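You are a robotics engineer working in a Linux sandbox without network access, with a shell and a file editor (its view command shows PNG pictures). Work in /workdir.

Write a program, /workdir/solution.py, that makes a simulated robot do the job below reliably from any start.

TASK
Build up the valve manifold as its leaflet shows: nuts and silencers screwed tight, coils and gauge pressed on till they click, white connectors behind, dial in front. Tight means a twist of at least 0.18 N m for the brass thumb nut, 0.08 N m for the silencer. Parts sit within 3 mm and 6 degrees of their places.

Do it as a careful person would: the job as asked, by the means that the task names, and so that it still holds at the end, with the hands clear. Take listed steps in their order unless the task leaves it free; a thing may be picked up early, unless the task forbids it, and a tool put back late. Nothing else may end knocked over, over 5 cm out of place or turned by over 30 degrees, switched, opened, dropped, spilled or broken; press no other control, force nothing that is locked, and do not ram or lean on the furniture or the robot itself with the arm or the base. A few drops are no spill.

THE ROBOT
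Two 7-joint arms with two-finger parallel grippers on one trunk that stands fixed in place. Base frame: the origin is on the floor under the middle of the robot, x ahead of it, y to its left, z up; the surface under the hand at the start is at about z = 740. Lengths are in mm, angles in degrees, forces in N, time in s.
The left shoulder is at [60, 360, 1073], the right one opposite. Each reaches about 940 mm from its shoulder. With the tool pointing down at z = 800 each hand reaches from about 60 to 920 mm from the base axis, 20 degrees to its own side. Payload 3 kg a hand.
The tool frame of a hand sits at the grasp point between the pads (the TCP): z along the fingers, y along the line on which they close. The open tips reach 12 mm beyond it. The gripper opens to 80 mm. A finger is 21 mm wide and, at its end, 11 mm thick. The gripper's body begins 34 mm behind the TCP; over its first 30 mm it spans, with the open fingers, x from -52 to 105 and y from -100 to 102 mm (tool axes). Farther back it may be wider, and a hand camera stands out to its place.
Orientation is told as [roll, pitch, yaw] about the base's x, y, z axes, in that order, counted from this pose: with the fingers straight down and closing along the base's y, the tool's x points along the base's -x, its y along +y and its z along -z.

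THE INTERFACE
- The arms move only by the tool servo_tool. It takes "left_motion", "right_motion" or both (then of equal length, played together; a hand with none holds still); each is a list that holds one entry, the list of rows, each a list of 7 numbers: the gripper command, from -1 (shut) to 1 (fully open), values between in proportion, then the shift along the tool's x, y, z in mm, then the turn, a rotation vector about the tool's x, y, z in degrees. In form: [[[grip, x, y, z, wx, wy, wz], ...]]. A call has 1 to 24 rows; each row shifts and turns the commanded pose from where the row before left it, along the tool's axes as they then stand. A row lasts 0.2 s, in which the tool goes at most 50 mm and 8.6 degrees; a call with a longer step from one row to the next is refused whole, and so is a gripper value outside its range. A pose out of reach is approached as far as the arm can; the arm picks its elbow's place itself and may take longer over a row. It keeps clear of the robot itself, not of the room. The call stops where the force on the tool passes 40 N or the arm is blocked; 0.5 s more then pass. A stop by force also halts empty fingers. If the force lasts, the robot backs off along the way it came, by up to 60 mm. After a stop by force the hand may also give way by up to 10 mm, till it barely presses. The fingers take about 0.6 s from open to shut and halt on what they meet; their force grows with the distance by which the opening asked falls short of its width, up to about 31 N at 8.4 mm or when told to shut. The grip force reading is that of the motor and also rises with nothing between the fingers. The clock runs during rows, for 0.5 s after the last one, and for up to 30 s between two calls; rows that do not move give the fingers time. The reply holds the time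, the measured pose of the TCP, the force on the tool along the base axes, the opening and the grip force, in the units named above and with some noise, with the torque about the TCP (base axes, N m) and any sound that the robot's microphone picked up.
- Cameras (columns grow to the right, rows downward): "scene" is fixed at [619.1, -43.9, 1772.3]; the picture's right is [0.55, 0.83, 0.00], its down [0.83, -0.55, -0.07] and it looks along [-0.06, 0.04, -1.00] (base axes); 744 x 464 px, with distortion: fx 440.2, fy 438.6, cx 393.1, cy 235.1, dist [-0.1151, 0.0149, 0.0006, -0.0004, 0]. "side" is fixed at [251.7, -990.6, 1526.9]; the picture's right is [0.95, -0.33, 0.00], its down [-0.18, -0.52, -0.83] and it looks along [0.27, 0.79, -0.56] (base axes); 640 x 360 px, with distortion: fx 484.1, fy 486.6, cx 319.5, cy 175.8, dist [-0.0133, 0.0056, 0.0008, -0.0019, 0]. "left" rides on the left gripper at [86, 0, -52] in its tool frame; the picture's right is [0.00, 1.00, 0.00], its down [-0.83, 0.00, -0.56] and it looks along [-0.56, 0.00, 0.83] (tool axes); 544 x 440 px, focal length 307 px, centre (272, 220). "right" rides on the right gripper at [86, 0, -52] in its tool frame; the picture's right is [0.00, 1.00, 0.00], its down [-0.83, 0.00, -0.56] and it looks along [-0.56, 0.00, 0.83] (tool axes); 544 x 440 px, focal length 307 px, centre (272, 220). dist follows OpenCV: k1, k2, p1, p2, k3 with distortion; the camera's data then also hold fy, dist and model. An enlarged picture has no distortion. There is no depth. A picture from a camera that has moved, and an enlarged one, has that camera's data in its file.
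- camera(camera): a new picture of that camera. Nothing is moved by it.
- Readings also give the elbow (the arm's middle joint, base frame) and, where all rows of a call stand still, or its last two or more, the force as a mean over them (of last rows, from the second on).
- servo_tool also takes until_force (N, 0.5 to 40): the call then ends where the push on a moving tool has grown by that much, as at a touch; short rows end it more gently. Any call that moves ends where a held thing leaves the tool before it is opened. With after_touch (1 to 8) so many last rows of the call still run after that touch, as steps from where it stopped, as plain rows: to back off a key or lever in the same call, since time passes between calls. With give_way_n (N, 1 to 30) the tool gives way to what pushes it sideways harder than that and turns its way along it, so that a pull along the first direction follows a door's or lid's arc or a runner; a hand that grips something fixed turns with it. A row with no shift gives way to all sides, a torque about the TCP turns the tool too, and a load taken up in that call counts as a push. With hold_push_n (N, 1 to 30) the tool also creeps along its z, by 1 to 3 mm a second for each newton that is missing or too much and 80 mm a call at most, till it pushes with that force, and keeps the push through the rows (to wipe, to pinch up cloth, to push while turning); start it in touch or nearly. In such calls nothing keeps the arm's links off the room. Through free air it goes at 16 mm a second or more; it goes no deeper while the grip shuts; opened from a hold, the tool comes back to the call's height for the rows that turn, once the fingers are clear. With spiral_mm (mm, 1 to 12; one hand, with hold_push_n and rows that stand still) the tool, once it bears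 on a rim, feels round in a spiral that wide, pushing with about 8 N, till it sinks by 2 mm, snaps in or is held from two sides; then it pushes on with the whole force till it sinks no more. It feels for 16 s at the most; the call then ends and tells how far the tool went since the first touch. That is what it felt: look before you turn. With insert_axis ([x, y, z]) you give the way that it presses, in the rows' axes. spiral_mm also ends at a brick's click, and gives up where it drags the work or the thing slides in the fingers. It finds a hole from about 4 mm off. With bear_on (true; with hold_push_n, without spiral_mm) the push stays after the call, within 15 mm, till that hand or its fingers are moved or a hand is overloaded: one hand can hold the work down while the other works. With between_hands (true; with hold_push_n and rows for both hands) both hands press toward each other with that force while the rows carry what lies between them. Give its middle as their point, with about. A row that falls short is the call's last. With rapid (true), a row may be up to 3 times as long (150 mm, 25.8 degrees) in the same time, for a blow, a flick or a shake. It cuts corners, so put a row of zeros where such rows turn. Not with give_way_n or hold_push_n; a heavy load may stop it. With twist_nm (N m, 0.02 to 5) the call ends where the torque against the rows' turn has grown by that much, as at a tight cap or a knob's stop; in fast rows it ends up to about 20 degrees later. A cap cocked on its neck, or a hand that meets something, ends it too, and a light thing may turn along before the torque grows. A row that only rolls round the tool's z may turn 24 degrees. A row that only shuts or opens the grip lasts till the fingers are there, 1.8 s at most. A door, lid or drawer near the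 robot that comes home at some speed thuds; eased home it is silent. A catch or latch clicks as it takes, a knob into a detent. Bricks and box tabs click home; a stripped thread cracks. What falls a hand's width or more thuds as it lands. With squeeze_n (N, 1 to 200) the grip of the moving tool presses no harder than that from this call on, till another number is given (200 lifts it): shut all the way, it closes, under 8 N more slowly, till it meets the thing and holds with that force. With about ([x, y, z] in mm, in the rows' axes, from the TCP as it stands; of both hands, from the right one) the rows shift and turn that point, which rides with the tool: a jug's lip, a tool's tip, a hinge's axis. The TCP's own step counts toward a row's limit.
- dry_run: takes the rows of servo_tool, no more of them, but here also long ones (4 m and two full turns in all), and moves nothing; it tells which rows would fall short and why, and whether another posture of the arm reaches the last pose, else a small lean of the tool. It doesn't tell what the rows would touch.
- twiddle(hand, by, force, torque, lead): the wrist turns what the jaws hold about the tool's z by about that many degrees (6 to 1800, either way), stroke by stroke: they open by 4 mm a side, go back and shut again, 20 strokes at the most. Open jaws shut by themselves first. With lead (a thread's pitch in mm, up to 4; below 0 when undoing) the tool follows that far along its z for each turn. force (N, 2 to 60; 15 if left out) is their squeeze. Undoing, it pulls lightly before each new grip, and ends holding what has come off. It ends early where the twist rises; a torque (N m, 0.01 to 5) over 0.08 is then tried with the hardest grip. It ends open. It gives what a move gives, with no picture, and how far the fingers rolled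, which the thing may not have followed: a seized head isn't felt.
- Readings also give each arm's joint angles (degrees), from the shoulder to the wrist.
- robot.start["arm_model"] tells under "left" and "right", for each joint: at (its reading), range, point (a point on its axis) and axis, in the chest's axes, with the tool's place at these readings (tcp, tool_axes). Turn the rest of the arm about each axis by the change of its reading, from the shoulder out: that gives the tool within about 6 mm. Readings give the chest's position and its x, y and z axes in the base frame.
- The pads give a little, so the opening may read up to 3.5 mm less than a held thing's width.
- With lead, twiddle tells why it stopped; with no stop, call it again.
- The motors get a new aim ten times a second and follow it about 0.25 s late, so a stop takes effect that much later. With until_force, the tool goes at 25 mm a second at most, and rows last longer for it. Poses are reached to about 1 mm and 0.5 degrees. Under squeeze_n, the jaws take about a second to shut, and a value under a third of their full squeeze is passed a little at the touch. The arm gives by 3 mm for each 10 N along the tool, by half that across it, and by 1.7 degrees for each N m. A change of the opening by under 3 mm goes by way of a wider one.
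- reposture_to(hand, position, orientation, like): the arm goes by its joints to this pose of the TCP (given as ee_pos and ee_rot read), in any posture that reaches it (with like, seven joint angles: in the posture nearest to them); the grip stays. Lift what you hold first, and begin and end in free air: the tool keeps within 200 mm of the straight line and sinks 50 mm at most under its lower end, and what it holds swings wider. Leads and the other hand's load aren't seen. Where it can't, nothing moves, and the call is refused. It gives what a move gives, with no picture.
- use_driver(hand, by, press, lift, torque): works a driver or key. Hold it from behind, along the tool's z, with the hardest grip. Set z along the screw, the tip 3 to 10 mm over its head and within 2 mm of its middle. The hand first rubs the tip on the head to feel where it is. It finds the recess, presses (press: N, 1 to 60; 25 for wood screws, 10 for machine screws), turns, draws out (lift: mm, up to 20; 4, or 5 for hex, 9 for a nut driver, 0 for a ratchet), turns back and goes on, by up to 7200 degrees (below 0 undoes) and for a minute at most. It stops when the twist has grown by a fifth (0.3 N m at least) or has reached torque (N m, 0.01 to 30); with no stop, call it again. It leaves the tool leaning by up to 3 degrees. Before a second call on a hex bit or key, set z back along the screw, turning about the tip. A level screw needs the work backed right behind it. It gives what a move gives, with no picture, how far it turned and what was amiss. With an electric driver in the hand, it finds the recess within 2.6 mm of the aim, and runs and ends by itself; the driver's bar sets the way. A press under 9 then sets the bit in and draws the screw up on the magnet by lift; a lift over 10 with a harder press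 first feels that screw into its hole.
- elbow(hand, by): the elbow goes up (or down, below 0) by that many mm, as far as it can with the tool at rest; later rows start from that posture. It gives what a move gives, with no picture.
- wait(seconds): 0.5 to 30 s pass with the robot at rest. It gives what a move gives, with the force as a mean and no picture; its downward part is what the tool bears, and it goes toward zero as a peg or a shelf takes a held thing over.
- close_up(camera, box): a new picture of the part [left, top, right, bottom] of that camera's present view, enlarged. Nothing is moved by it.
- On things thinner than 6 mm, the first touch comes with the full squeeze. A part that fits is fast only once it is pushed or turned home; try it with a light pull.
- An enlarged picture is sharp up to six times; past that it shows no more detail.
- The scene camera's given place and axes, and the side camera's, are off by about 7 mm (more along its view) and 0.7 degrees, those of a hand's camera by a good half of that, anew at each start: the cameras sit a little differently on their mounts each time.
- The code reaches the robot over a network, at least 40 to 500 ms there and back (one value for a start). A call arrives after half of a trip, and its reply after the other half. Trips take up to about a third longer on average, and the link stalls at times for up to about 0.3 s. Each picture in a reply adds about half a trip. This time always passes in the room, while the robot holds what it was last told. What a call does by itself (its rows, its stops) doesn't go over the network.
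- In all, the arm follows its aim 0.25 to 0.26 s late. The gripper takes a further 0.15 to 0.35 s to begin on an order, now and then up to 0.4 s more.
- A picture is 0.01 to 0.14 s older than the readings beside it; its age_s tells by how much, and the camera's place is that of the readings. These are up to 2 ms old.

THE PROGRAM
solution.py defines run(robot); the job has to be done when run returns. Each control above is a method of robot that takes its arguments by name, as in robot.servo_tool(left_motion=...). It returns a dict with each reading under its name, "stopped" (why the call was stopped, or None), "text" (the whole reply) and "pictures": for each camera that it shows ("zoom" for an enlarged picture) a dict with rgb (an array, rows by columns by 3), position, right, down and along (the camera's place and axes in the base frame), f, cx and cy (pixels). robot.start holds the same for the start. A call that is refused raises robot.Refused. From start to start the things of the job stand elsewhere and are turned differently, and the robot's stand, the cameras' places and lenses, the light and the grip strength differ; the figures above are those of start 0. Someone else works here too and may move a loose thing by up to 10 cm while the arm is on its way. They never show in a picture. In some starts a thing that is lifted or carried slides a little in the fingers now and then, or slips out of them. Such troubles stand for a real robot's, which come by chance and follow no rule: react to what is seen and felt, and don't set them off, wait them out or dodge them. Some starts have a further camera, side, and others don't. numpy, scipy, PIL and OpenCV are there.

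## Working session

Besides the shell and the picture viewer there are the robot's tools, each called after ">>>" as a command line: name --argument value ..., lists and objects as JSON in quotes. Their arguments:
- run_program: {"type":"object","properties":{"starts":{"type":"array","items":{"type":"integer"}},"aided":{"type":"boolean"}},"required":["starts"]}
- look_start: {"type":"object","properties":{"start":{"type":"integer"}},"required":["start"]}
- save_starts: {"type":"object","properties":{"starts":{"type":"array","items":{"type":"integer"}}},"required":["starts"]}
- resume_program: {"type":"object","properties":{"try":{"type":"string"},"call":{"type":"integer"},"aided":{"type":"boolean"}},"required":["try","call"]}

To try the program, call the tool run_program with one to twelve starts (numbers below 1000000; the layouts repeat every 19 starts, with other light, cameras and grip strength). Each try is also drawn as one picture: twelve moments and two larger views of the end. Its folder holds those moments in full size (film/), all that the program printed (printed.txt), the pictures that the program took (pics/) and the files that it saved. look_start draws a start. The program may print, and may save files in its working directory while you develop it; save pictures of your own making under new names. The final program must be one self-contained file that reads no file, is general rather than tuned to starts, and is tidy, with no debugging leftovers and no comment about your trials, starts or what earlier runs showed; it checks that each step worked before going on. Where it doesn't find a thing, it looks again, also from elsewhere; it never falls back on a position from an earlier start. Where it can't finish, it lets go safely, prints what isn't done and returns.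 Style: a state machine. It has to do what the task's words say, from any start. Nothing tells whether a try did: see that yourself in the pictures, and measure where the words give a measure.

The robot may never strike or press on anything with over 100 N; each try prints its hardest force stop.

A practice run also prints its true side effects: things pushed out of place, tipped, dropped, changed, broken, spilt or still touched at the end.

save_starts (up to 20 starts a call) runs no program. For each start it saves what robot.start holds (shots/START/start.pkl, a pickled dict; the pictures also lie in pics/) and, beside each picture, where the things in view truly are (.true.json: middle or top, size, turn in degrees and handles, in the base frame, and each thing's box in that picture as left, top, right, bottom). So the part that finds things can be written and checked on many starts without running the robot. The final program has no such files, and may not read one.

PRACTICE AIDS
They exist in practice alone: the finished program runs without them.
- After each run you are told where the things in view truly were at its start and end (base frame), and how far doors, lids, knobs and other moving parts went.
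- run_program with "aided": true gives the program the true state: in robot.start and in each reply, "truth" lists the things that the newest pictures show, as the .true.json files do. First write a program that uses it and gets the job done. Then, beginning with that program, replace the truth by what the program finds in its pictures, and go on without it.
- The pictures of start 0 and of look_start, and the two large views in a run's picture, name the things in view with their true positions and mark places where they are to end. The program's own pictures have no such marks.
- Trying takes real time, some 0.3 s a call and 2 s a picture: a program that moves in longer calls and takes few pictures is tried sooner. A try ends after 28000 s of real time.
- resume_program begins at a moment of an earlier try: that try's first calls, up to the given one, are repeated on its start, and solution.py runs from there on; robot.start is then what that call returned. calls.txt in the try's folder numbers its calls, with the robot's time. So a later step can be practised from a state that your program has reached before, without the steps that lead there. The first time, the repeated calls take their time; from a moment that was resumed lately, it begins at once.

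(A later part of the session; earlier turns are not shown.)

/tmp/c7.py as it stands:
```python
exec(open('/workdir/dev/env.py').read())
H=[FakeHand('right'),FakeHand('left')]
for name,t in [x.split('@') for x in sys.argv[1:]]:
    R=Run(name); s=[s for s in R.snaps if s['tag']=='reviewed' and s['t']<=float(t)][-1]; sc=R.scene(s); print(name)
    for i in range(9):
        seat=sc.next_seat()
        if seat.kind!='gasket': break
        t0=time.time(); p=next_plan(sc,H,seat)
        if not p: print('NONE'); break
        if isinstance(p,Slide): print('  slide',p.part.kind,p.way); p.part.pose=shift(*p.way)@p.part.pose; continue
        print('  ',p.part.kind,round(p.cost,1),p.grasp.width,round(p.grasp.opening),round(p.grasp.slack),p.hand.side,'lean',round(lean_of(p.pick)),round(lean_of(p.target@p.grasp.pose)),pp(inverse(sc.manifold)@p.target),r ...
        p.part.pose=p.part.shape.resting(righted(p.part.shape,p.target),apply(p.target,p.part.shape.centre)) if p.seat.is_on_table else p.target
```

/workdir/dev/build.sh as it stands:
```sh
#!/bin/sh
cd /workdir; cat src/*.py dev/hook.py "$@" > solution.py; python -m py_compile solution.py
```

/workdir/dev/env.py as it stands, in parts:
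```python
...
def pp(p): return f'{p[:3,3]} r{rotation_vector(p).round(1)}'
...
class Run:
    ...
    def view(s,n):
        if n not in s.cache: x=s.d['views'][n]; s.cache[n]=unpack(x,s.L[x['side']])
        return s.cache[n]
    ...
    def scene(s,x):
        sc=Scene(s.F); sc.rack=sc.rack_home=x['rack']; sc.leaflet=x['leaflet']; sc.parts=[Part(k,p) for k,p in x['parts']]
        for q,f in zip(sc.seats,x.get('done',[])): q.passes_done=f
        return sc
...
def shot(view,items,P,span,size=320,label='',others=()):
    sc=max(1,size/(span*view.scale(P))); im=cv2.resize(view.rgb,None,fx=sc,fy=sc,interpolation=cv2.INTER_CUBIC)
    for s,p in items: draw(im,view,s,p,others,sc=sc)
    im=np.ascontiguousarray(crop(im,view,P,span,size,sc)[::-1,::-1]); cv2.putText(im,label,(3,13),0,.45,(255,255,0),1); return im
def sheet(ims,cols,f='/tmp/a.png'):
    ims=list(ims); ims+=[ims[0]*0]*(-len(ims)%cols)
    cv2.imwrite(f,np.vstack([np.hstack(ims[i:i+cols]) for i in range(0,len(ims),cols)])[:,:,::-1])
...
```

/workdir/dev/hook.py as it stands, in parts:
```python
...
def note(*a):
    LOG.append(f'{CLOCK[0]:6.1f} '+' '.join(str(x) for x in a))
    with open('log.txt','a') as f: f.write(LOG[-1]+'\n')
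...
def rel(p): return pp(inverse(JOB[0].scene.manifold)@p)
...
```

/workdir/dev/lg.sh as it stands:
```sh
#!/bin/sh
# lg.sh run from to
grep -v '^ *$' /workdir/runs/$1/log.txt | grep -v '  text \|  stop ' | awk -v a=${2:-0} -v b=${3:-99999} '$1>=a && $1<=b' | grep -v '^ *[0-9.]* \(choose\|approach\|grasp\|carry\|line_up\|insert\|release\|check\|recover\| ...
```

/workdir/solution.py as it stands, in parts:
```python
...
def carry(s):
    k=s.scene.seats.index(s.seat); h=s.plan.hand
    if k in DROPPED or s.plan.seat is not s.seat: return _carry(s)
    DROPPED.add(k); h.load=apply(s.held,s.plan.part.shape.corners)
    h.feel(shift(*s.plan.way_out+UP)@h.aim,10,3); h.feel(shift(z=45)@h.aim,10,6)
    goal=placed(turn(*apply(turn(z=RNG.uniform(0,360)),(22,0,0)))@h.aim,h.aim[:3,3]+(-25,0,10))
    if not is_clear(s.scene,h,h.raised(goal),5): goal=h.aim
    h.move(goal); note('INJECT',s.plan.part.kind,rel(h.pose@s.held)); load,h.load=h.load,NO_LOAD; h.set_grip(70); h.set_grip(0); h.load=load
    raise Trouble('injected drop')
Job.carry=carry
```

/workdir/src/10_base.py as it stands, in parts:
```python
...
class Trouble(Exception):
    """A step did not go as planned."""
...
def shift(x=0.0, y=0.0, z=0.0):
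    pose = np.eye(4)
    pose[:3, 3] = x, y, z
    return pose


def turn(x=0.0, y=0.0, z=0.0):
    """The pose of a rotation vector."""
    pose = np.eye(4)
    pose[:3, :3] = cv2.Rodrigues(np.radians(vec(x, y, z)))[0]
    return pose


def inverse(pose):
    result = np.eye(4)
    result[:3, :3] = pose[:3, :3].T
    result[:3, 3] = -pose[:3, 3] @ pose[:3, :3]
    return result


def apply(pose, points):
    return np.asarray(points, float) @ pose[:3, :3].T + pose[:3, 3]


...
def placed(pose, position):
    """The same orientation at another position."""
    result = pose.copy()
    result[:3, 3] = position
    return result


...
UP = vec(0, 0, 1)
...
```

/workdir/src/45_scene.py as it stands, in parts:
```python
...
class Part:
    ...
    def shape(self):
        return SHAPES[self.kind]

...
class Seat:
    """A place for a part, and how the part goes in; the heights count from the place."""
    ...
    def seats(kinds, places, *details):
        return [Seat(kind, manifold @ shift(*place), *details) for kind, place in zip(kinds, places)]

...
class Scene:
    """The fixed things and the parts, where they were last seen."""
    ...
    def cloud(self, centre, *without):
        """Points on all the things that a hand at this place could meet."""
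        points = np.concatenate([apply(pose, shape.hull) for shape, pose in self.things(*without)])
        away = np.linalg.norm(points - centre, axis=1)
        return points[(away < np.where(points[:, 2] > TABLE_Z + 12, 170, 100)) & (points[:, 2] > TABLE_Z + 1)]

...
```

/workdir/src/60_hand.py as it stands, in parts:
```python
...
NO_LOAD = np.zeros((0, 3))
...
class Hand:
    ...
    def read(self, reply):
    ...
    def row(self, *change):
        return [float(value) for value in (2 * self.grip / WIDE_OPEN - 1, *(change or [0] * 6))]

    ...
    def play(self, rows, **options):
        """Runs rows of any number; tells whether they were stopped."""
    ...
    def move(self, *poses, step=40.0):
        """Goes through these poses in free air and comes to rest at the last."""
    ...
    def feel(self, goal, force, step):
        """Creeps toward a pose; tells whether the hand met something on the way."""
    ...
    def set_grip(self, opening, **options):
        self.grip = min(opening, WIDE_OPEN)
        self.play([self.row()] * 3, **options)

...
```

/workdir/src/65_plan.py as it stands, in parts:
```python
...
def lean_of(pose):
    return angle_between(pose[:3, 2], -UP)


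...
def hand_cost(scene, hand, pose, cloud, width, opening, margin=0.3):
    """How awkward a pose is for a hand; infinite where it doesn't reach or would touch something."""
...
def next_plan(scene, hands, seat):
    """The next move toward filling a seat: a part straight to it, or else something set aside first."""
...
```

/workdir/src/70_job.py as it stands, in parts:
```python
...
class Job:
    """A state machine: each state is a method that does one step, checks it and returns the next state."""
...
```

```bash
cd /workdir; cat > dev/drops.py <<'E'


_seats=leaflet_seats
def leaflet_seats(m):
    s=_seats(m)
    for k in (4,5,6,7,11,12,13): s[k].pose=shift(z=-2)@s[k].pose
    return s
_open=Scene.open_seats; SKIP=set(); DROPPED={4}; RNG=np.random.default_rng(); HIDE=[]
Scene.open_seats=lambda s:[q for q in _open(s) if s.seats.index(q) in (4,9,11,14,15) and s.seats.index(q) not in SKIP]
_loose=Scene.loose
Scene.loose=lambda s,kind=None:[p for p in _loose(s,kind) if kind is None or not any(k==kind and np.linalg.norm(c-p.centre)<8 for k,c in HIDE)]
def start_screwing(s): SKIP.add(s.scene.seats.index(s.seat)); return s.choose
Job.start_screwing=start_screwing
Job.inspect=lambda s: s.finish
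_carry=Job.carry
def carry(s):
    k=s.scene.seats.index(s.seat); h=s.plan.hand
    if k in DROPPED or s.plan.seat is not s.seat: return _carry(s)
    DROPPED.add(k); h.load=apply(s.held,s.plan.part.shape.corners); HIDE.extend((p.kind,p.centre) for p in _loose(s.scene,s.seat.kind))
    h.feel(shift(*s.plan.way_out+UP)@h.aim,10,3); h.feel(shift(z=30)@h.aim,10,6)
    for _ in range(20):
        goal=placed(turn(*apply(turn(z=RNG.uniform(0,360)),(33 if k<14 else 10,0,0)))@h.aim,h.aim[:3,3]+(0,0,5))
        if hand_cost(s.scene,h,goal,s.scene.cloud(goal[:3,3]),20,50)<30: h.move(goal); break
    note('INJECT',s.plan.part.kind,rel(h.pose@s.held)); load,h.load=h.load,NO_LOAD; h.set_grip(h.opening+22); h.play([h.row()]*3); h.load=load; h.opening=0; s.tried=None
    raise Trouble('injected drop')
Job.carry=carry
def STOP(job):
    if job.seat and job.setbacks[job.seat]>9: note('GIVEUP',job.seat.kind); SKIP.add(job.scene.seats.index(job.seat))
E
dev/build.sh dev/drops.py; cat > /tmp/f.py <<'E'
exec(open('/workdir/dev/env.py').read())
R=Run('031_start35'); s=[s for s in R.snaps if s['tag']=='stock' and s['t']>830][0]; sc=R.scene(s); t=time.time()
p=next_plan(sc,R.hands,Seat('block',R.F@shift(0,-18,0),9,2,4.5)); print(p.hand.side,p.cost,pp(inverse(R.F)@p.target),lean_of(p.pick),lean_of(p.put),time.time()-t)
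E
OMP_NUM_THREADS=1 python /tmp/f.py; OMP_NUM_THREADS=1 python /tmp/c7.py 030_start21@150 030_start30@150
```

```text
left 11.592753116461004 [-59.09 203.1  -28.9 ] r[-19.   -7.9  44.6] 30.223527197496256 40.000057295738756 21.300707578659058
030_start21
   gasket 1.6 56 66 0 right lean 0 0 [ 0. 54.  0.] r[  0.   0. 180.] 4
   gasket 1.6 56 66 0 left lean 9 7 [ 0. 18.  0.] r[  0.   0. 180.] 3
   gasket 2.8 56 66 0 left lean 0 0 [  0. -18.   0.] r[0. 0. 0.] 2
   gasket 6.5 56 60 0 left lean 0 0 [  0. -54.   0.] r[  0.   0. 180.] 2
030_start30
   gasket 1.8 20 30 0 left lean 0 0 [-0. 54.  0.] r[  0.   0. 180.] 2
   gasket 2.4 20 30 0 left lean 0 0 [-0. 18.  0.] r[  0.   0. 180.] 3
   gasket 2.5 20 30 0 left lean 2 0 [ -0. -18.   0.] r[0. 0. 0.] 3
   gasket 1.6 20 30 0 left lean 6 7 [ -0. -54.   0.] r[0. 0. 0.] 1
```

>>> run_program --starts '[23,27,28]' --aided true

```text
start 23: the program ran to its end; ended at 1298 s after 506 calls; force stops 1, the hardest at 43 N; side effects: none; picture: runs/032_start23/film.png
truly, at the start (base frame, mm): valve gasket middle [727.0, 92.0, 748.0], turned 104.0 degrees; valve gasket middle [746.0, 164.0, 743.0], turned 179.0 degrees; valve gasket middle [685.0, 267.0, 741.0], turned -134.0 degrees; valve gasket middle [759.0, 74.0, 750.0], turned -60.0 degrees; blue valve middle [769.0, -259.0, 761.0], turned -52.0 degrees; yellow valve middle [758.0, -207.0, 761.0], turned -89.0 degrees; red valve middle [699.0, -67.0, 761.0], turned -82.0 degrees; blanking block middle [561.0, -104.0, 752.0], turned 177.0 degrees; clamp bar middle [702.0, 105.0, 744.0], turned -92.0 degrees; solenoid coil middle [687.0, -120.0, 752.0], turned -140.0 degrees; solenoid coil middle [665.0, -170.0, 752.0], turned -92.0 degrees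; solenoid coil middle [708.0, -270.0, 752.0], turned -93.0 degrees; brass thumb nut middle [552.0, 146.0, 747.0], turned 76.0 degrees; silencer middle [781.0, -53.0, 773.0], turned -2.0 degrees; brass thumb nut middle [630.0, -260.0, 747.0], turned -10.0 degrees; silencer middle [780.0, -105.0, 773.0], turned -2.0 degrees
truly, at the end (base frame, mm): valve gasket middle [727.0, 92.0, 748.0], turned 104.0 degrees; valve gasket middle [746.0, 164.0, 743.0], turned 179.0 degrees; valve gasket middle [685.0, 267.0, 741.0], turned -134.0 degrees; valve gasket middle [759.0, 74.0, 750.0], turned -61.0 degrees; blue valve middle [611.0, 56.0, 794.0], turned -90.0 degrees; yellow valve middle [758.0, -207.0, 761.0], turned -89.0 degrees; red valve middle [699.0, -67.0, 761.0], turned -82.0 degrees; blanking block middle [561.0, -104.0, 752.0], turned 177.0 degrees; clamp bar middle [702.0, 105.0, 744.0], turned -92.0 degrees; solenoid coil middle [687.0, -120.0, 752.0], turned -140.0 degrees; solenoid coil middle [629.0, 57.0, 808.0], turned 91.0 degrees; solenoid coil middle [708.0, -270.0, 752.0], turned -93.0 degrees; brass thumb nut middle [594.0, 88.0, 820.0], turned 127.0 degrees; silencer middle [622.0, -122.0, 788.0], turned 18.0 degrees; brass thumb nut middle [630.0, -260.0, 747.0], turned -10.0 degrees; silencer middle [780.0, -105.0, 773.0], turned -2.0 degrees
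238 grasp: the fingers met something on their way down
298 carry: injected drop
550 carry: injected drop
717 carry: injected drop
1059 carry: injected drop
the manifold is built up

start 27: the program ran to its end; ended at 1305 s after 480 calls; force stops 0; side effects: none; picture: runs/032_start27/film.png
truly, at the start (base frame, mm): valve gasket middle [808.0, 227.0, 751.0], turned -29.0 degrees; valve gasket middle [698.0, 243.0, 741.0], turned 28.0 degrees; valve gasket middle [584.0, 288.0, 741.0], turned 175.0 degrees; valve gasket middle [696.0, 133.0, 749.0], turned -92.0 degrees; blue valve middle [768.0, -274.0, 761.0], turned 140.0 degrees; yellow valve middle [775.0, -209.0, 761.0], turned -90.0 degrees; red valve middle [771.0, -141.0, 761.0], turned -96.0 degrees; blanking block middle [691.0, -83.0, 752.0], turned 38.0 degrees; clamp bar middle [678.0, 58.0, 744.0], turned -97.0 degrees; solenoid coil middle [681.0, -152.0, 752.0], turned -84.0 degrees; solenoid coil middle [690.0, -199.0, 752.0], turned -68.0 degrees; solenoid coil middle [667.0, -263.0, 752.0], turned -101.0 degrees; brass thumb nut middle [570.0, 205.0, 747.0], turned 13.0 degrees; silencer middle [784.0, -39.0, 773.0], turned 1.0 degrees; brass thumb nut middle [571.0, -252.0, 747.0], turned -31.0 degrees; silencer middle [785.0, -91.0, 773.0], turned 1.0 degrees
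truly, at the end (base frame, mm): valve gasket middle [808.0, 227.0, 751.0], turned -28.0 degrees; valve gasket middle [698.0, 243.0, 741.0], turned 28.0 degrees; valve gasket middle [584.0, 288.0, 741.0], turned 175.0 degrees; valve gasket middle [690.0, 135.0, 749.0], turned -61.0 degrees; blue valve middle [609.0, 56.0, 794.0], turned -90.0 degrees; yellow valve middle [775.0, -209.0, 761.0], turned -90.0 degrees; red valve middle [771.0, -141.0, 761.0], turned -96.0 degrees; blanking block middle [691.0, -83.0, 752.0], turned 38.0 degrees; clamp bar middle [678.0, 58.0, 744.0], turned -97.0 degrees; solenoid coil middle [710.0, -143.0, 752.0], turned -84.0 degrees; solenoid coil middle [627.0, 56.0, 809.0], turned -90.0 degrees; solenoid coil middle [667.0, -263.0, 752.0], turned -101.0 degrees; brass thumb nut middle [594.0, 88.0, 820.0], turned 49.0 degrees; silencer middle [622.0, -122.0, 788.0], turned 43.0 degrees; brass thumb nut middle [571.0, -252.0, 747.0], turned -31.0 degrees; silencer middle [785.0, -91.0, 773.0], turned 1.0 degrees
266 carry: injected drop
477 grasp: the fingers missed the coil
546 carry: injected drop
775 carry: injected drop
1091 carry: injected drop
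the manifold is built up

start 28: the program ran to its end; ended at 1813 s after 581 calls; force stops 0; side effects: none; picture: runs/032_start28/film.png
truly, at the start (base frame, mm): valve gasket middle [582.0, 134.0, 741.0], turned -89.0 degrees; valve gasket middle [714.0, 21.0, 749.0], turned -53.0 degrees; valve gasket middle [549.0, -123.0, 741.0], turned -34.0 degrees; valve gasket middle [725.0, -145.0, 741.0], turned 15.0 degrees; blue valve middle [788.0, -379.0, 761.0], turned -94.0 degrees; yellow valve middle [763.0, -318.0, 761.0], turned -105.0 degrees; red valve middle [795.0, -218.0, 761.0], turned -101.0 degrees; blanking block middle [673.0, 148.0, 752.0], turned 10.0 degrees; clamp bar middle [693.0, -52.0, 744.0], turned -97.0 degrees; solenoid coil middle [693.0, -219.0, 752.0], turned -103.0 degrees; solenoid coil middle [697.0, -298.0, 752.0], turned -101.0 degrees; solenoid coil middle [780.0, -266.0, 752.0], turned -68.0 degrees; brass thumb nut middle [719.0, 85.0, 747.0], turned -13.0 degrees; silencer middle [793.0, -115.0, 773.0], turned 0.0 degrees; brass thumb nut middle [642.0, -329.0, 747.0], turned 135.0 degrees; silencer middle [793.0, -167.0, 773.0], turned 0.0 degrees
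truly, at the end (base frame, mm): valve gasket middle [582.0, 134.0, 741.0], turned -89.0 degrees; valve gasket middle [713.0, 20.0, 749.0], turned -53.0 degrees; valve gasket middle [549.0, -123.0, 741.0], turned -34.0 degrees; valve gasket middle [725.0, -145.0, 741.0], turned 15.0 degrees; blue valve middle [610.0, -43.0, 794.0], turned -90.0 degrees; yellow valve middle [763.0, -318.0, 761.0], turned -105.0 degrees; red valve middle [795.0, -218.0, 761.0], turned -101.0 degrees; blanking block middle [673.0, 148.0, 752.0], turned 10.0 degrees; clamp bar middle [692.0, -53.0, 744.0], turned -97.0 degrees; solenoid coil middle [690.0, -249.0, 752.0], turned -104.0 degrees; solenoid coil middle [697.0, -297.0, 752.0], turned -101.0 degrees; solenoid coil middle [621.0, -399.0, 755.0], turned -46.0 degrees; brass thumb nut middle [594.0, -12.0, 820.0], turned 101.0 degrees; silencer middle [793.0, -115.0, 773.0], turned 0.0 degrees; brass thumb nut middle [642.0, -329.0, 747.0], turned 135.0 degrees; silencer middle [622.0, -222.0, 788.0], turned 48.0 degrees
270 carry: injected drop
707 carry: injected drop
1019 grasp: the fingers did not get round the coil
1072 grasp: the right hand did not get to [ 592. -426.  812.]
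1128 grasp: the fingers met something on their way down
1288 carry: injected drop
1612 carry: injected drop
the manifold is built up
```

```bash
cd /workdir; W=170 dev/lg.sh 032_start23 220 1300 | grep -v " also \| joints \| grip 0 {'squeeze_n': 5" 
```

```text
 229.9 SUBJ nut [-57.79 143.92 -32.37] r[ 0. 0. -10.] d [-0.16 0. 0.02] 2.0 a 0.58 v [29, 30]
 229.9 9 nut left cost 0.2 w 25.4 35.4 G [-0.76 0. 15.77] r[ 0. 172.5 0. ] lean 7 8 out cpu 1.3
 237.7 feel 4 True miss [-1.72 1.6 5.55] F [ 0.1 -0.5 1.5] w 35.5
 237.7 TROUBLE grasp the fingers met something on their way down
 242.6 search
 256.2 found nut [534.9 170.9 747.5] tilt 0 yaw 89
 256.2 stock 17 rack [171.74 -54.86 -12.46] r[ 0.1 -0.1 -1.7] leaflet [232. 0. -32.] r[-0. 18. -0.] cpu 12 v [31, 32, 33]
 256.2 9 nut left cost 0.0 w 25.4 35.4 G [-0. 0. 18.] r[ 0. 180. 0.] lean 0 0 out cpu 1.8
 275.9 SUBJ nut [-74.81 168.95 -32.39] r[-0. 0. -3.1] d [ 0.13 -0.09 0.04] 91.8 a 0.59 v [34, 35]
 275.9 9 nut left cost 0.0 w 25.4 35.4 G [-0. 0. 18.] r[180. 0. 0.] lean 0 0 out cpu 1.1
 286.4 feel 3 False miss [-0.44 0.26 0.39] F [-0.3 -0.2 -0.4] w 35.2
 289.8 grip 0 {'squeeze_n': 200} -> 24.7 24.0 [ 0. -0.1 -0.1]
 295.3 INJECT nut [-65.68 169.37 6.5 ] r[-46. -7.5 155.6]
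 298.1 TROUBLE carry injected drop
 302.8 search
 317.0 found nut [554.3 139.5 754.7] tilt 127 yaw 20
 317.0 stock 17 rack [171.74 -54.86 -12.46] r[ 0.1 -0.1 -1.7] leaflet [232. 0. -32.] r[-0. 18. -0.] cpu 18 v [36, 37, 38]
 317.0 9 nut left cost 13.2 w 25.4 35.4 G [8.41 0. 3.55] r[-79.6 -0. 161.4] lean 1 25 ASIDE [-51.3 216.7 -19.51] r[-100.8 -41.8 -100.8] out cpu 10.9
 356.8 SUBJ nut [-60.88 140.01 -13.16] r[136.9 19.2 60.2] d [ 0.25 -0.25 0.28] 10.5 a 0.49 v [39, 40]
 356.8 9 nut left cost 13.5 w 25.4 35.4 G [8.41 0. 3.55] r[-79.6 -0. 161.4] lean 4 25 ASIDE [-51.3 216.7 -19.51] r[-100.8 -41.8 -100.8] out cpu 1.2
 366.6 feel 3 False miss [-0.77 -0.52 0.82] F [-1.4 -0.1 -0.2] w 35.9
 370.9 grip 0 {'squeeze_n': 200} -> 24.2 24.3 [-0.7 -2. 3.1]
 390.2 feel 3 True miss [-0.34 -1.31 3.08] F [0.2 1.4 0.4] w 24.2
 397.5 search
 409.1 found nut [561.2 220.3 752.2] tilt 89 yaw -46
 409.1 stock 17 rack [171.74 -54.86 -12.46] r[ 0.1 -0.1 -1.7] leaflet [232. 0. -32.] r[-0. 18. -0.] cpu 11 v [41, 42, 43]
 409.1 9 nut left cost 8.4 w 25.4 35.4 G [ 8.41 0. 16.45] r[-161.4 -0. 79.6] lean 37 52 out cpu 0.3
 442.8 SUBJ nut [-53.73 212.94 -19.66] r[-101. -31. -94.2] d [ 0.27 -0.2 0.6 ] 2.3 a 0.55 v [44, 45]
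 442.8 9 nut left cost 8.1 w 25.4 35.4 G [ 8.41 0. 16.45] r[-161.4 -0. 79.6] lean 38 52 out cpu 1.1
 455.0 feel 3 False miss [ 0.35 -1.61 0.41] F [ 0.1 1. -1. ] w 35.2
 458.4 grip 0 {'squeeze_n': 200} -> 24.5 24.6 [1.2 0.3 0.6]
 476.4 held d [-0.03 -0.07 0.35] r [-0.1 -0.2 0. ] a 0.43 v 46
 482.2 feel 4 True miss [-0.12 0.19 8.15] F [-0.1 0.2 -0.3] w 24.4
 482.2 at [ 0.16 -0.07 6.67] r[ 0.2 0.1 -0. ] 
 502.2 SUBJ nut [-16.57 86.33 40.45] r[ -0.6 0.6 -122.8] d [-0.48 0.31 0.45] 87.2 a 0.59 v [47, 48]
 502.2 start_screwing
 502.2 11 coil right cost 0.2 w 22 32 G [-0. 0. 14.5] r[ 0. 180. 0.] lean 0 0 out cpu 3.4
 525.5 SUBJ coil [ 51.11 -171.9 -31.37] r[-0.2 -0.3 -2.4] d [-0.23 -0.15 1. ] 0.3 a 0.55 v [49, 50]
 525.5 11 coil right cost 0.2 w 22 32 G [-0. 0. 14.5] r[ 0. 180. 0.] lean 0 0 out cpu 3.2
 538.1 feel 3 False miss [0.25 0.17 0.47] F [ 0.6 0.5 -0.1] w 32.3
 541.6 grip 0 {'squeeze_n': 200} -> 21.2 24.0 [-0.4 0.4 0.6]
 547.1 INJECT coil [ 44.16 -175.04 6.68] r[-15. 28.8 -2.2]
 550.1 TROUBLE carry injected drop
 555.0 search
 570.0 found coil [ 660.4 -254.8 752. ] tilt 0 yaw 4
 570.0 stock 17 rack [171.74 -54.86 -12.46] r[ 0.1 -0.1 -1.7] leaflet [232. 0. -32.] r[-0. 18. -0.] cpu 14 v [51, 52, 53]
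 570.0 11 coil right cost 0.9 w 22 32 G [-0. 0. 19.] r[ 0. 180. 0.] lean 0 0 out cpu 0.4
 595.8 SUBJ coil [ 46.68 -256.88 -32.37] r[-0. 0. 4.2] d [-0.07 0.07 -0. ] 0.1 a 0.6 v [54, 55]
 595.8 11 coil right cost 0.9 w 22 32 G [-0. 0. 19.] r[ 0. 180. 0.] lean 0 0 out cpu 3.7
 607.9 feel 3 False miss [-0.37 0.01 0.97] F [0.1 0.4 0.3] w 31.5
 612.0 grip 0 {'squeeze_n': 200} -> 21.1 24.8 [-1.3 -0.4 1.3]
 624.5 held d [0.03 0.13 0.47] r [ 0. -0. -0.] a 0.72 v 56
 632.0 feel 4 True miss [-0.49 -0.19 2.2 ] F [0.5 0.4 0.1] w 21.1
 635.4 feel 24.0 True miss [ 0.72 0.9 17.8 ] F [-0.9 -0.7 0.3] w 21.1
 635.4 at [0.71 0.95 0.5 ] r[ 0.1 -0. -0. ] 
 649.2 SUBJ coil [14.05 54.03 24.78] r[-0. 0.2 0.1] d [-0.67 0.3 0.77] 0.2 a 0.65 v [57, 58]
 649.2 press
 670.4 feel 35 True miss [ 2.31 -1.81 29.27] F [-0.9 0.1 3.9] w 14.1
 681.6 SUBJ coil [15.16 55.46 24.08] r[-0. 0. 1.9] d [ 1.08 1.55 -0.7 ] 1.8 a 0.59 v [59, 60]
 681.6 14 gauge left cost 1.4 w 40 50 G [ 3. 0.83 34.21] r[ -0. 179. -18.8] lean 12 12 out cpu 3.3
 695.7 SUBJ gauge [173.46 5.21 -11.47] r[-0.5 0.1 -1.6] d [0.51 0.55 0.94] 1.1 a 0.54 v [61, 62]
 695.7 14 gauge left cost 1.4 w 40 50 G [ 3. 0.83 34.21] r[ -0. 179. -18.8] lean 12 12 out cpu 2.0
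 705.9 feel 3 False miss [ 0.12 -0.9 -0.25] F [-0.6 -0.8 -1.4] w 49.8
 709.6 grip 0 {'squeeze_n': 200} -> 38.6 24.7 [-0.2 0.7 -1. ]
 714.5 INJECT gauge [178.78 5.53 25.67] r[ 0.2 -9.5 -1.8]
 717.3 TROUBLE carry injected drop
 721.8 search
 733.2 stock 16 rack [171.74 -54.86 -12.46] r[ 0.1 -0.1 -1.7] leaflet [232. 0. -32.] r[-0. 18. -0.] cpu 23 v [63, 64, 65]
 733.2 survey
 787.2 stock 16 rack [171.89 -54.82 -12.41] r[ 0. -0.2 -1.7] leaflet [232. 0. -32.] r[-0. 18. -0.] cpu 80 v [66, 67, 68, 69, 70, 71, 72, 73]
 787.2 survey
 844.9 found gauge [736.2 0.7 770.8] tilt 172 yaw -179
 844.9 stock 17 rack [171.9 -55.16 -12.37] r[ 0. -0.3 -1.7] leaflet [232. 0. -32.] r[-0. 18. -0.] cpu 106 v [74, 75, 76, 77, 78, 79, 80, 81]
 844.9 14 gauge left cost 21.9 w 40 50 G [ 2.76 -2.14 20.22] r[-11.9 -14.9 1.6] lean 15 55 ASIDE [-32.49 243.51 -22.4 ] r[ 35.2 -84.9 35.2] out cpu 41.2
 882.7 SUBJ gauge [126.57 2.37 17.73] r[ 1.2 -177.7 14.4] d [-0.39 0.43 0.52] 1.4 a 0.51 v [82, 83]
 882.7 14 gauge left cost 21.4 w 40 50 G [ 2.76 -2.14 20.22] r[-11.9 -14.9 1.6] lean 13 55 ASIDE [-32.49 243.51 -22.4 ] r[ 35.2 -84.9 35.2] out cpu 4.7
 897.9 feel 3 False miss [-0.36 -0.95 0.65] F [ 0.1 -0.3 0. ] w 49.8
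 901.5 grip 0 {'squeeze_n': 200} -> 38.4 24.8 [ 0.7 -0.2 0.7]
 921.3 feel 3 True miss [-0.72 -1.04 3.05] F [-0.4 0. -0.6] w 38.3
 928.0 search
 940.1 found gauge [561.4 230.5 750. ] tilt 90 yaw 65
 940.1 stock 17 rack [171.9 -55.16 -12.37] r[ 0. -0.3 -1.7] leaflet [232. 0. -32.] r[-0. 18. -0.] cpu 15 v [84, 85, 86]
 940.1 14 gauge left cost 10.3 w 40 50 G [ 7.91 3.22 37.53] r[145.4 -12.8 -60.2] lean 45 50 out cpu 0.7
 962.6 SUBJ gauge [-34.49 242.26 -21.82] r[ 35. -84.1 35.2] d [0.46 0.18 0.85] 0.9 a 0.36 v [87, 88]
 962.6 14 gauge left cost 9.8 w 40 50 G [ 4.91 3.22 37.53] r[145.4 -12.8 -60.2] lean 44 50 out cpu 1.8
 974.1 feel 3 False miss [ 0.07 -0.34 0.21] F [-0.7 0.6 -0.4] w 50.0
 977.9 grip 0 {'squeeze_n': 200} -> 38.8 24.9 [ 0.6 -0.3 -1.2]
 994.3 held d [0. 0.14 0.66] r [-0. -0.4 0.1] a 0.6 v 89
1001.1 feel 4 True miss [1.27 0.12 2.07] F [ 7.8 -1.2 -4.7] w 38.8
1001.1 at [1.3 0.06 0.57] r[-0.1 -0. 0.1] heard: snap
1017.2 SUBJ gauge [ 7.81 127.11 0.08] r[ 0. -0. 0.2] d [-0.2 0.11 0.08] 0.2 a 0.62 v [90, 91]
1017.2 15 silencer right cost 0.2 w 21.8 31.8 G [-0. 0. 28.] r[ 0. 180. 0.] lean 0 0 out cpu 1.5
1035.3 SUBJ silencer [170.99 -54.69 -12.37] r[ 0. -0. 88.2] d [ 0.65 -0.19 -0.01] 179.6 a 0.43 v [92, 93]
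1035.3 15 silencer right cost 0.2 w 21.8 31.8 G [-0. 0. 27.] r[ 0. 180. 0.] lean 0 0 out cpu 2.3
1047.6 feel 3 False miss [ 0.79 0.44 -0.83] F [0.5 0.7 0.6] w 31.6
1050.9 grip 0 {'squeeze_n': 200} -> 21.7 23.9 [ 0.2 -0.4 0.6]
1055.8 INJECT silencer [174.75 -56.59 24.17] r[-3.3 -9.1 28.1]
1058.6 TROUBLE carry injected drop
1062.9 search
1076.1 found silencer [722.7 21.5 753.6] tilt 91 yaw -73
1076.1 stock 17 rack [171.9 -55.16 -12.37] r[ 0. -0.3 -1.7] leaflet [232. 0. -32.] r[-0. 18. -0.] cpu 14 v [94, 95, 96]
1076.1 15 silencer left cost 13.1 w 21.8 31.8 G [ 6. 0. 22.] r[-127.3 -0. 127.3] lean 4 0 ASIDE [-62. 209. -21.6] r[-69.3 -69.3 -69.3] out cpu 22.9
1119.6 SUBJ silencer [100.61 16.75 -19.5 ] r[-120.2 -32.1 -123.3] d [ 0.06 1.17 -0.76] 90.6 a 0.48 v [97, 98]
1119.6 15 silencer left cost 13.1 w 21.8 31.8 G [-6. 0. 22.] r[ 0. 90. 0.] lean 3 0 ASIDE [-62. 209. -21.6] r[-69.3 -69.3 -69.3] out cpu 1.8
1131.8 feel 3 False miss [ 0.04 -0.85 0.06] F [-0.3 -0.6 -0.2] w 32.2
1135.5 grip 0 {'squeeze_n': 200} -> 21.0 24.5 [ 0. -0.3 0.1]
1155.7 feel 3 True miss [ 1.66 -1.03 4.78] F [ 0.1 -0.3 0.3] w 20.6
1162.2 search
1173.7 found silencer [551.7 222.3 751.9] tilt 89 yaw 180
1173.7 stock 16 rack [171.9 -55.16 -12.37] r[ 0. -0.3 -1.7] leaflet [232. 0. -32.] r[-0. 18. -0.] cpu 18 v [99, 100, 101]
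1173.7 15 silencer left cost 9.5 w 21.8 31.8 G [ 5.91 0. 21.91] r[-166.3 -0. 68.9] lean 45 45 out cpu 1.6
1204.3 SUBJ silencer [-57.85 207.46 -21.97] r[-15.7 112.4 126.8] d [ 0.05 -0.05 0.06] 13.4 a 0.55 v [102, 103]
1204.3 15 silencer left cost 7.8 w 21.8 31.8 G [ 5.91 0. 21.91] r[-166.3 -0. 68.9] lean 38 45 out cpu 2.3
1215.5 feel 3 False miss [-0.06 -0.52 -0.84] F [-0.5 -0.2 0.5] w 32.4
1219.5 grip 0 {'squeeze_n': 200} -> 20.8 24.1 [ 0.3 0.6 -0.5]
1235.2 held d [0.03 0.02 0.12] r [ 0. -0. 0.] a 0.43 v 104
1240.4 feel 4 True miss [-0.82 -0.86 9.75] F [0.2 0.8 0.1] w 20.8
1244.0 rub [1. 0.] [ 10.49 -126.28 8.36] r[ 0.1 0.3 -149.9] [ 1.2 -1.3 2.9]
1245.2 feel 4 True miss [-1.62 -2.56 9.95] F [0.1 0.7 1.2] w 20.8
1248.8 rub [1.6 0. ] [ 11.1 -126.71 8.46] r[ 0.1 0.2 -150. ] [0.9 0.2 2.8]
1250.1 feel 4 True miss [-1.12 -2.66 10.05] F [ 0.4 -0.1 1.8] w 20.8
1253.6 rub [2.3 0. ] [ 11.37 -126.25 8.26] r[ 0.1 0.4 -149.9] [ 1. -0.5 3. ]
1254.8 feel 4 True miss [-0.72 -1.96 9.75] F [-0.6 -0.2 1.5] w 20.8
1258.3 rub [3. 0.] [ 11.19 -126.28 8.26] r[ 0.1 0.3 -149.9] [ 0.4 -0.9 2.4]
1259.7 feel 4 True miss [-1.02 -2.16 9.75] F [-0.3 0.3 2. ] w 20.8
1259.7 at [1.95 1.27 8.25] r[-0.2 0. 0. ] 
1261.0 held d [ 0.07 -0.04 0.05] r [ 0.1 -0.1 0. ] a 0.45 v 105
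1267.0 feel 4 True miss [-0.37 -0.41 9.68] F [-0.4 0.2 0.3] w 20.8
1270.6 rub [1. 0.] [ 11.05 -124.6 8.07] r[ -0.3 0.1 -149.9] [-0.4 1.1 1.8]
1271.8 feel 4 True miss [-0.87 -0.71 9.68] F [0.1 0.8 0.6] w 20.8
1275.3 rub [1.6 0. ] [ 13.04 -123.54 4.39] r[ 0.1 0.2 -149.8] [0.2 1.6 2.4]
1276.7 feel 4 True miss [0.93 0.39 5.78] F [ 0.6 -0.2 0. ] w 20.8
1276.7 at [-1.11 0.1 4.31] r[-0. 0.3 0.1] 
1290.3 SUBJ silencer [ 11.63 -124.85 3.57] r[ 0.3 -0.9 -68. ] d [-0.56 -0.79 0.57] 82.0 a 0.4 v [106, 107]
1290.3 start_screwing
1290.3 <lambda>
1290.3 finish
1298.0 END real 1773
```

```bash
cd /workdir; W=170 dev/lg.sh 032_start28 260 1250 | grep -v " also \| joints \| grip 0 {'squeeze_n': 5"; grep "out of reach\|dry " runs/032_*/log.txt | cut -c1-250
```

```text
 260.4 grip 0 {'squeeze_n': 200} -> 24.1 29.6 [0.5 1.3 0.6]
 266.4 INJECT nut [105.29 174.2 6.24] r[ 7.1 44.2 146.7]
 269.5 TROUBLE carry injected drop
 274.8 search
 290.3 found nut [707.4 46.2 753.6] tilt 172 yaw -175
 290.3 stock 17 rack [182.49 -16.89 -12.68] r[ 0. -0.1 -0.5] leaflet [234. 0. -32.] r[-0. 18. -0.] cpu 15 v [29, 30, 31]
 290.3 9 nut right cost 31.7 w 25.4 35.4 G [ 2.76 0. -0.31] r[-23.5 -0. 178.5] lean 11 15 ASIDE [ 90. -274. -17.6] r[ 68.9 -166.3 -0. ] out cpu 102.9
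 336.2 SUBJ nut [ 96.48 144.19 -11.53] r[118.7 131. 8.8] d [-0.47 0.64 0. ] 89.5 a 0.33 v [32, 33]
 336.2 9 nut right cost 31.5 w 25.4 35.4 G [-1.22 0. 0.73] r[0. 7.5 0. ] lean 7 8 ASIDE [ 90. -274. -17.6] r[ 68.9 -166.3 -0. ] out cpu 3.1
 350.6 feel 3 False miss [-0.67 0.58 0.19] F [0. 0.1 0.2] w 35.0
 354.9 grip 0 {'squeeze_n': 200} -> 25.0 29.0 [-0.8 -0.7 -0.6]
 375.8 feel 3 True miss [-0.36 -0.12 9.5 ] F [0.1 0.4 0.3] w 25.0
 382.8 search
 398.0 found nut [ 695.3 -371.6 748.8] tilt 180 yaw -144
 398.0 stock 17 rack [182.49 -16.89 -12.68] r[ 0. -0.1 -0.5] leaflet [234. 0. -32.] r[-0. 18. -0.] cpu 9 v [34, 35, 36]
 398.0 9 nut right cost 26.4 w 25.4 35.4 G [-6.72 0. -1.64] r[ 46.6 0. 173.9] lean 30 48 ASIDE [ 84.7 -268.7 -19.71] r[100.8 -41.8 100.8] out cpu 47.1
 441.1 SUBJ nut [ 85.87 -274.09 -16.79] r[-167.8 -62.6 1.3] d [ 0.19 -0.01 -0.52] 175.3 a 0.54 v [37, 38]
 441.1 9 nut right cost 26.2 w 25.4 35.4 G [-6.72 0. -1.64] r[ 46.6 0. 173.9] lean 29 48 ASIDE [ 84.7 -268.7 -19.71] r[100.8 -41.8 100.8] out cpu 3.5
 454.6 feel 3 False miss [0.66 0.57 0.21] F [ 0.2 -0.2 0.2] w 35.3
 458.7 grip 0 {'squeeze_n': 200} -> 23.7 28.7 [ 0.7 -0.3 0.8]
 483.0 feel 3 True miss [ 0.61 -0.17 5.39] F [-0.7 -0.4 1.1] w 23.7
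 490.1 search
 503.2 found nut [ 697.9 -369.3 752.9] tilt 90 yaw -67
 503.2 stock 17 rack [182.49 -16.89 -12.68] r[ 0. -0.1 -0.5] leaflet [234. 0. -32.] r[-0. 18. -0.] cpu 16 v [39, 40, 41]
 503.2 9 nut right cost 13.3 w 25.4 35.4 G [11.1 0. 14.6] r[ -0. -112.5 -0. ] lean 23 47 ASIDE [ 90. -274. -32.6] r[ 0. -0. 90.] out cpu 18.7
 542.7 SUBJ nut [ 82.63 -266.66 -18.41] r[-43. 101.6 -98.8] d [-0.16 -0.16 1.05] 90.2 a 0.55 v [42, 43]
 542.7 9 nut right cost 13.5 w 25.4 35.4 G [11.1 0. 14.6] r[ -0. -112.5 -0. ] lean 24 47 ASIDE [ 90. -274. -32.6] r[ 0. -0. 90.] out cpu 2.9
 555.4 feel 3 False miss [-0.02 1.01 0.22] F [-0.6 -0.4 -0.6] w 36.1
 559.3 grip 0 {'squeeze_n': 200} -> 24.2 28.4 [0.2 0.1 0. ]
 579.1 feel 3 True miss [-1.24 0.19 7.61] F [ 1.1 -0.5 0.8] w 24.2
 586.3 search
 599.5 found nut [ 697.8 -371.9 747.5] tilt 0 yaw 9
 599.5 stock 17 rack [182.49 -16.89 -12.68] r[ 0. -0.1 -0.5] leaflet [234. 0. -32.] r[-0. 18. -0.] cpu 12 v [44, 45, 46]
 599.5 9 nut right cost 0.2 w 25.4 35.4 G [-0. 0. 18.] r[ 0. 180. 0.] lean 0 0 out cpu 0.6
 619.4 SUBJ nut [ 87.59 -274.31 -31.87] r[ -3.1 1.4 -170.1] d [-0.25 -0.14 0.67] 179.6 a 0.6 v [47, 48]
 619.4 9 nut right cost 0.3 w 25.4 35.4 G [-0. 0. 18.] r[180. 0. 0.] lean 2 0 out cpu 1.6
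 631.0 feel 3 False miss [ 0.75 0.37 -1.11] F [-0.1 -0.6 -0.8] w 35.4
 634.9 grip 0 {'squeeze_n': 200} -> 24.4 28.7 [-0.8 -0.7 -0.5]
 649.4 held d [ 0.03 0. -0.36] r [ 0. 0. -0.] a 0.63 v 49
 654.8 feel 4 True miss [ 0.01 -0.64 8.14] F [1.2 0.5 0.2] w 24.3
 654.8 at [0.28 0.55 6.64] r[-0. 0.1 -0.1] 
 668.8 SUBJ nut [-16.81 86. 40.58] r[ -1.5 2. -58.5] d [-0.5 0.04 0.58] 91.5 a 0.6 v [50, 51]
 668.8 start_screwing
 668.8 11 coil right cost 0.1 w 22 32 G [-0. 0. 19.] r[ 0. 180. 0.] lean 1 0 out cpu 2.2
 679.6 SUBJ coil [ 166.34 -169.87 -32.47] r[-0. 0. 22.3] d [ 0.68 -0.22 -0.53] 1.4 a 0.66 v [52, 53]
 679.6 11 coil right cost 0.1 w 22 32 G [-0. 0. 19.] r[ 0. 180. 0.] lean 0 0 out cpu 2.7
 694.2 feel 3 False miss [ 0.05 -0.02 -0.63] F [ 1.1 -0.6 -0.9] w 31.9
 698.3 grip 0 {'squeeze_n': 200} -> 21.1 29.1 [0.9 0.2 0.3]
 704.4 INJECT coil [ 175.87 -170.78 6.71] r[ -6.7 -32.2 21.7]
 707.4 TROUBLE carry injected drop
 712.3 search
 725.2 found coil [ 830. -339.2 751. ] tilt 90 yaw 65
 725.2 stock 17 rack [182.49 -16.89 -12.68] r[ 0. -0.1 -0.5] leaflet [234. 0. -32.] r[-0. 18. -0.] cpu 13 v [54, 55, 56]
 725.2 SLIDE coil right [ 224.66 -248.86 4.73] r[ 0. 155. -0.] way [-38.97 -22.5 0. ] cpu 26.3
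 771.1 SUBJ coil [ 229.03 -250.25 -20.78] r[-79.5 -50.1 50.9] d [-0.5 -0.06 0.81] 179.8 a 0.55 v [57, 58]
 771.1 SLIDE coil right [ 224.66 -248.86 4.73] r[ 0. 155. -0.] way [-38.97 -22.5 0. ] cpu 1.6
 771.1 SLIDE coil right [ 221.13 -241.33 5.56] r[ 0. 155. -0.] way [-31.82 -31.82 0. ] cpu 27.8
 816.8 SUBJ coil [ 228.88 -250.39 -20.58] r[-79.9 -50.2 50.7] d [-0.14 -0.13 0.1 ] 0.4 a 0.54 v [59, 60]
 816.8 SLIDE coil right [ 220.92 -241.41 5.64] r[ 0. 155. -0.] way [-31.82 -31.82 0. ] cpu 4.8
 816.8 slide
 833.3 feel 4 True miss [0.86 0.12 4.96] F [-0.3 -0.2 0.2] w 0.0
 838.2 search
 856.2 stock 17 rack [182.49 -16.89 -12.68] r[ 0. -0.1 -0.5] leaflet [234. 0. -32.] r[-0. 18. -0.] cpu 8 v [61, 62, 63]
 856.2 11 coil right cost 20.7 w 29.7 39.7 G [3.85 9.31 8.43] r[ 58.1 -58.1 75.7] lean 15 15 ASIDE [ 110. -278.15 -21.6 ] r[ 69.3 -69.3 -69.3] out cpu 28.3
 895.2 SUBJ coil [ 197.83 -279.57 -20.72] r[-79.3 -52.4 52.9] d [-0.01 0.09 0.65] 179.5 a 0.59 v [64, 65]
 895.2 11 coil right cost 20.7 w 29.7 39.7 G [3.85 9.31 8.43] r[ 58.1 -58.1 75.7] lean 15 15 ASIDE [ 110. -278.15 -21.6 ] r[ 69.3 -69.3 -69.3] out cpu 1.6
 895.2 11 coil right cost 15.4 w 29.7 39.7 G [ 3.85 -14.1 17.84] r[-85.5 -85.5 -57.1] lean 23 48 ASIDE [ 98. -278.15 -32.6 ] r[ -0. -0. -90.] out cpu 9.8
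 918.6 SUBJ coil [ 197.79 -279.29 -20.74] r[-78.7 -52.3 53.1] d [-0.07 0.24 0.09] 0.6 a 0.59 v [66, 67]
 918.6 11 coil right cost 15.0 w 29.7 39.7 G [ 3.85 -13.1 15.77] r[-85.5 -85.5 -57.1] lean 22 48 ASIDE [ 98. -278.15 -32.6 ] r[ -0. -0. -90.] out cpu 2.1
 930.5 feel 3 False miss [-0.6 -0.62 -0.18] F [0.3 0.5 0.6] w 39.7
 934.9 grip 0 {'squeeze_n': 200} -> 29.0 29.1 [-0.4 0.7 0.4]
 954.0 feel 3 False miss [-0.54 -0.46 94.53] F [ 0. -0.4 -0.6] w 29.0
 960.4 search
 974.0 found coil [ 620.3 -398.6 755.9] tilt 90 yaw -174
 974.0 stock 17 rack [182.49 -16.89 -12.68] r[ 0. -0.1 -0.5] leaflet [234. 0. -32.] r[-0. 18. -0.] cpu 11 v [68, 69, 70]
 974.0 11 coil right cost 10.5 w 22 32 G [-10.41 0. 16.92] r[ 0. 127.5 0. ] lean 38 33 ASIDE [ -40.72 -271.28 -32.6 ] r[ 0. -0. -45.] out cpu 10.5
1005.2 SUBJ coil [ 19.6 -292.5 -12.93] r[ 101.9 41.2 -100.8] d [ 0.47 0.08 -0.21] 179.7 a 0.63 v [71, 72]
1005.2 11 coil right cost 13.0 w 22 32 G [-6.64 0. 18.14] r[155.9 0. 90. ] lean 31 40 ASIDE [ -40.72 -271.28 -32.6 ] r[ 0. -0. -45.] out cpu 2.3
1018.6 feel 3 True miss [-1.25 -1.46 3.84] F [0. 1.2 0.2] w 31.8
1018.6 TROUBLE grasp the fingers did not get round the coil
1023.6 search
1039.4 stock 17 rack [182.49 -16.89 -12.68] r[ 0. -0.1 -0.5] leaflet [234. 0. -32.] r[-0. 18. -0.] cpu 6 v [73, 74, 75]
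1039.4 11 coil right cost 13.9 w 22 32 G [-15.91 0. 24.21] r[161.4 0. 79.6] lean 37 33 ASIDE [ -30. -270.15 -32.6 ] r[ -0. -0. -90.] out cpu 10.1
1062.9 SUBJ coil [ 19. -292.72 -12.75] r[ 101.3 40.8 -101.4] d [-0.14 -0.24 1.11] 0.4 a 0.65 v [76, 77]
1062.9 11 coil right cost 13.6 w 22 32 G [-15.91 0. 24.21] r[161.4 0. 79.6] lean 37 33 ASIDE [ -30. -270.15 -32.6 ] r[ -0. -0. -90.] out cpu 3.1
1072.2 feel 8 True miss [ 1.37 -2.95 10.01] F [-0.2 1.4 -0.2] w 31.6
1072.2 TROUBLE grasp the right hand did not get to [ 592. -426. 812.]
1078.2 search
1093.9 stock 17 rack [182.49 -16.89 -12.68] r[ 0. -0.1 -0.5] leaflet [234. 0. -32.] r[-0. 18. -0.] cpu 6 v [78, 79, 80]
1093.9 11 coil right cost 18.1 w 22 32 G [-17.81 0. 16.77] r[142.8 0. 109.6] lean 15 55 ASIDE [ -33.85 -274. -32.6 ] r[ 0. -0. -0.] out cpu 11.1
1093.9 GIVEUP coil
1118.7 SUBJ coil [ 19.04 -292.61 -12.87] r[ 101.1 41.5 -101.6] d [-0.18 -0.03 0.23] 1.2 a 0.65 v [81, 82]
1118.7 11 coil right cost 18.1 w 22 32 G [-17.81 0. 16.77] r[142.8 0. 109.6] lean 15 55 ASIDE [ -33.85 -274. -32.6 ] r[ 0. -0. -0.] out cpu 2.5
1128.1 feel 4 True miss [-2.49 -1.42 10.76] F [0.2 1.1 1.3] w 32.1
1128.1 TROUBLE grasp the fingers met something on their way down
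1133.0 search
1148.6 stock 17 rack [182.49 -16.89 -12.68] r[ 0. -0.1 -0.5] leaflet [234. 0. -32.] r[-0. 18. -0.] cpu 7 v [83, 84, 85]
1148.6 14 gauge right cost 1.4 w 40 50 G [ 5.31 0. 35.57] r[ 0. 172.5 0. ] lean 8 8 out cpu 3.6
1168.2 SUBJ gauge [183. 43.15 49.44] r[179.7 -0.2 -0.4] d [ 0.08 0.05 22.73] 179.5 a 0.37 v [86, 87]
1168.2 14 gauge right cost 1.4 w 40 50 G [ 5.31 0. 35.57] r[ 0. 172.5 0. ] lean 8 8 out cpu 2.1
1168.2 14 gauge right cost 22.9 w 40 50 G [-3.07 0. 22.39] r[ 57.9 0. 170.4] lean 37 33 ASIDE [ -62. -254.9 -22.6] r[ 69.3 69.3 -69.3] out cpu 36.1
1205.4 SUBJ gauge [182.95 43.22 -11.59] r[ 0. 0.3 -0.3] d [ 0.14 0.15 -22.83] 179.7 a 0.61 v [88, 89]
1205.4 14 gauge right cost 22.9 w 40 50 G [-3.07 0. 22.39] r[ 57.9 0. 170.4] lean 37 33 ASIDE [ -62. -254.9 -22.6] r[ 69.3 69.3 -69.3] out cpu 1.8
1205.4 14 gauge right cost 1.4 w 40 50 G [ 5.31 0. 35.57] r[ 0. 172.5 0. ] lean 7 8 out cpu 0.3
1216.1 SUBJ gauge [182.8 42.88 49.62] r[-179.9 0.8 0.7] d [-0.4 -0.29 23.01] 180.0 a 0.35 v [90, 91]
1216.1 14 gauge right cost 1.4 w 40 50 G [ 5.31 0. 35.57] r[ 0. 172.5 0. ] lean 7 8 out cpu 2.1
1216.1 14 gauge right cost 22.9 w 40 50 G [-3.07 0. 22.39] r[ 57.9 0. 170.4] lean 37 33 ASIDE [ -62. -254.9 -22.6] r[ 69.3 69.3 -69.3] out cpu 34.3
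runs/032_start28/log.txt: 954.0       text ['right hand out of reach, approached as far as the arm can: row 6 (row 6: joint 6 at its end (1 is at the shoulder); short by 4.0 mm and 0.0 degrees)']
```

```bash
cd /workdir; cat > /tmp/p1.py <<'E'
exec(open('/workdir/dev/env.py').read())
ims=[]
for name,ns,P in (('032_start23',(49,50),(51,-172,-20)),('032_start23',(54,55),(47,-257,-20)),('032_start28',(57,58),(229,-250,-20)),('032_start28',(64,65),(198,-279,-20)),('032_start28',(71,72),(19,-292,-16)),('032_start23',(57,58),(16,54,36))):
    R=Run(name); ims+=[shot(R.view(n),[],apply(R.F,P),62,330,f'{name[-2:]} {n}') for n in ns]
sheet(ims,4)
E
python /tmp/p1.py; awk '$1>=624 && $1<=672' runs/032_start23/log.txt | cut -c1-250
```

```text
 624.5     held d [0.03 0.13 0.47] r [ 0. -0. -0.] a 0.72 v 56
 624.5 insert
 632.0       stop right stopped in row 17 (right hand): the force on the tool changed by as mu [0.5 0.4 0.1]
 632.0     feel 4 True miss [-0.49 -0.19  2.2 ] F [0.5 0.4 0.1] w 21.1
 635.4       stop right stopped in row 14 (right hand): the force on the tool changed by as mu [-0.9 -0.7  0.3]
 635.4     feel 24.0 True miss [ 0.72  0.9  17.8 ] F [-0.9 -0.7  0.3] w 21.1
 635.4     at [0.71 0.95 0.5 ] r[ 0.1 -0.  -0. ] 
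 635.4 release
 637.6 check
 649.2     SUBJ coil  [14.05 54.03 24.78] r[-0.   0.2  0.1] d [-0.67  0.3   0.77] 0.2 a 0.65 v [57, 58]
 649.2 choose
 649.2     joints [[0, 42, 43, 92, -32, 59, -38], [-16, -22, 10, 153, 5, 49, -10]]
 649.2 press
 670.4       stop left stopped in row 5 (left hand): the force on the tool passed its limit a [-0.9  0.1  3.9]
 670.4     feel 35 True miss [ 2.31 -1.81 29.27] F [-0.9  0.1  3.9] w 14.1
 670.4 check
```

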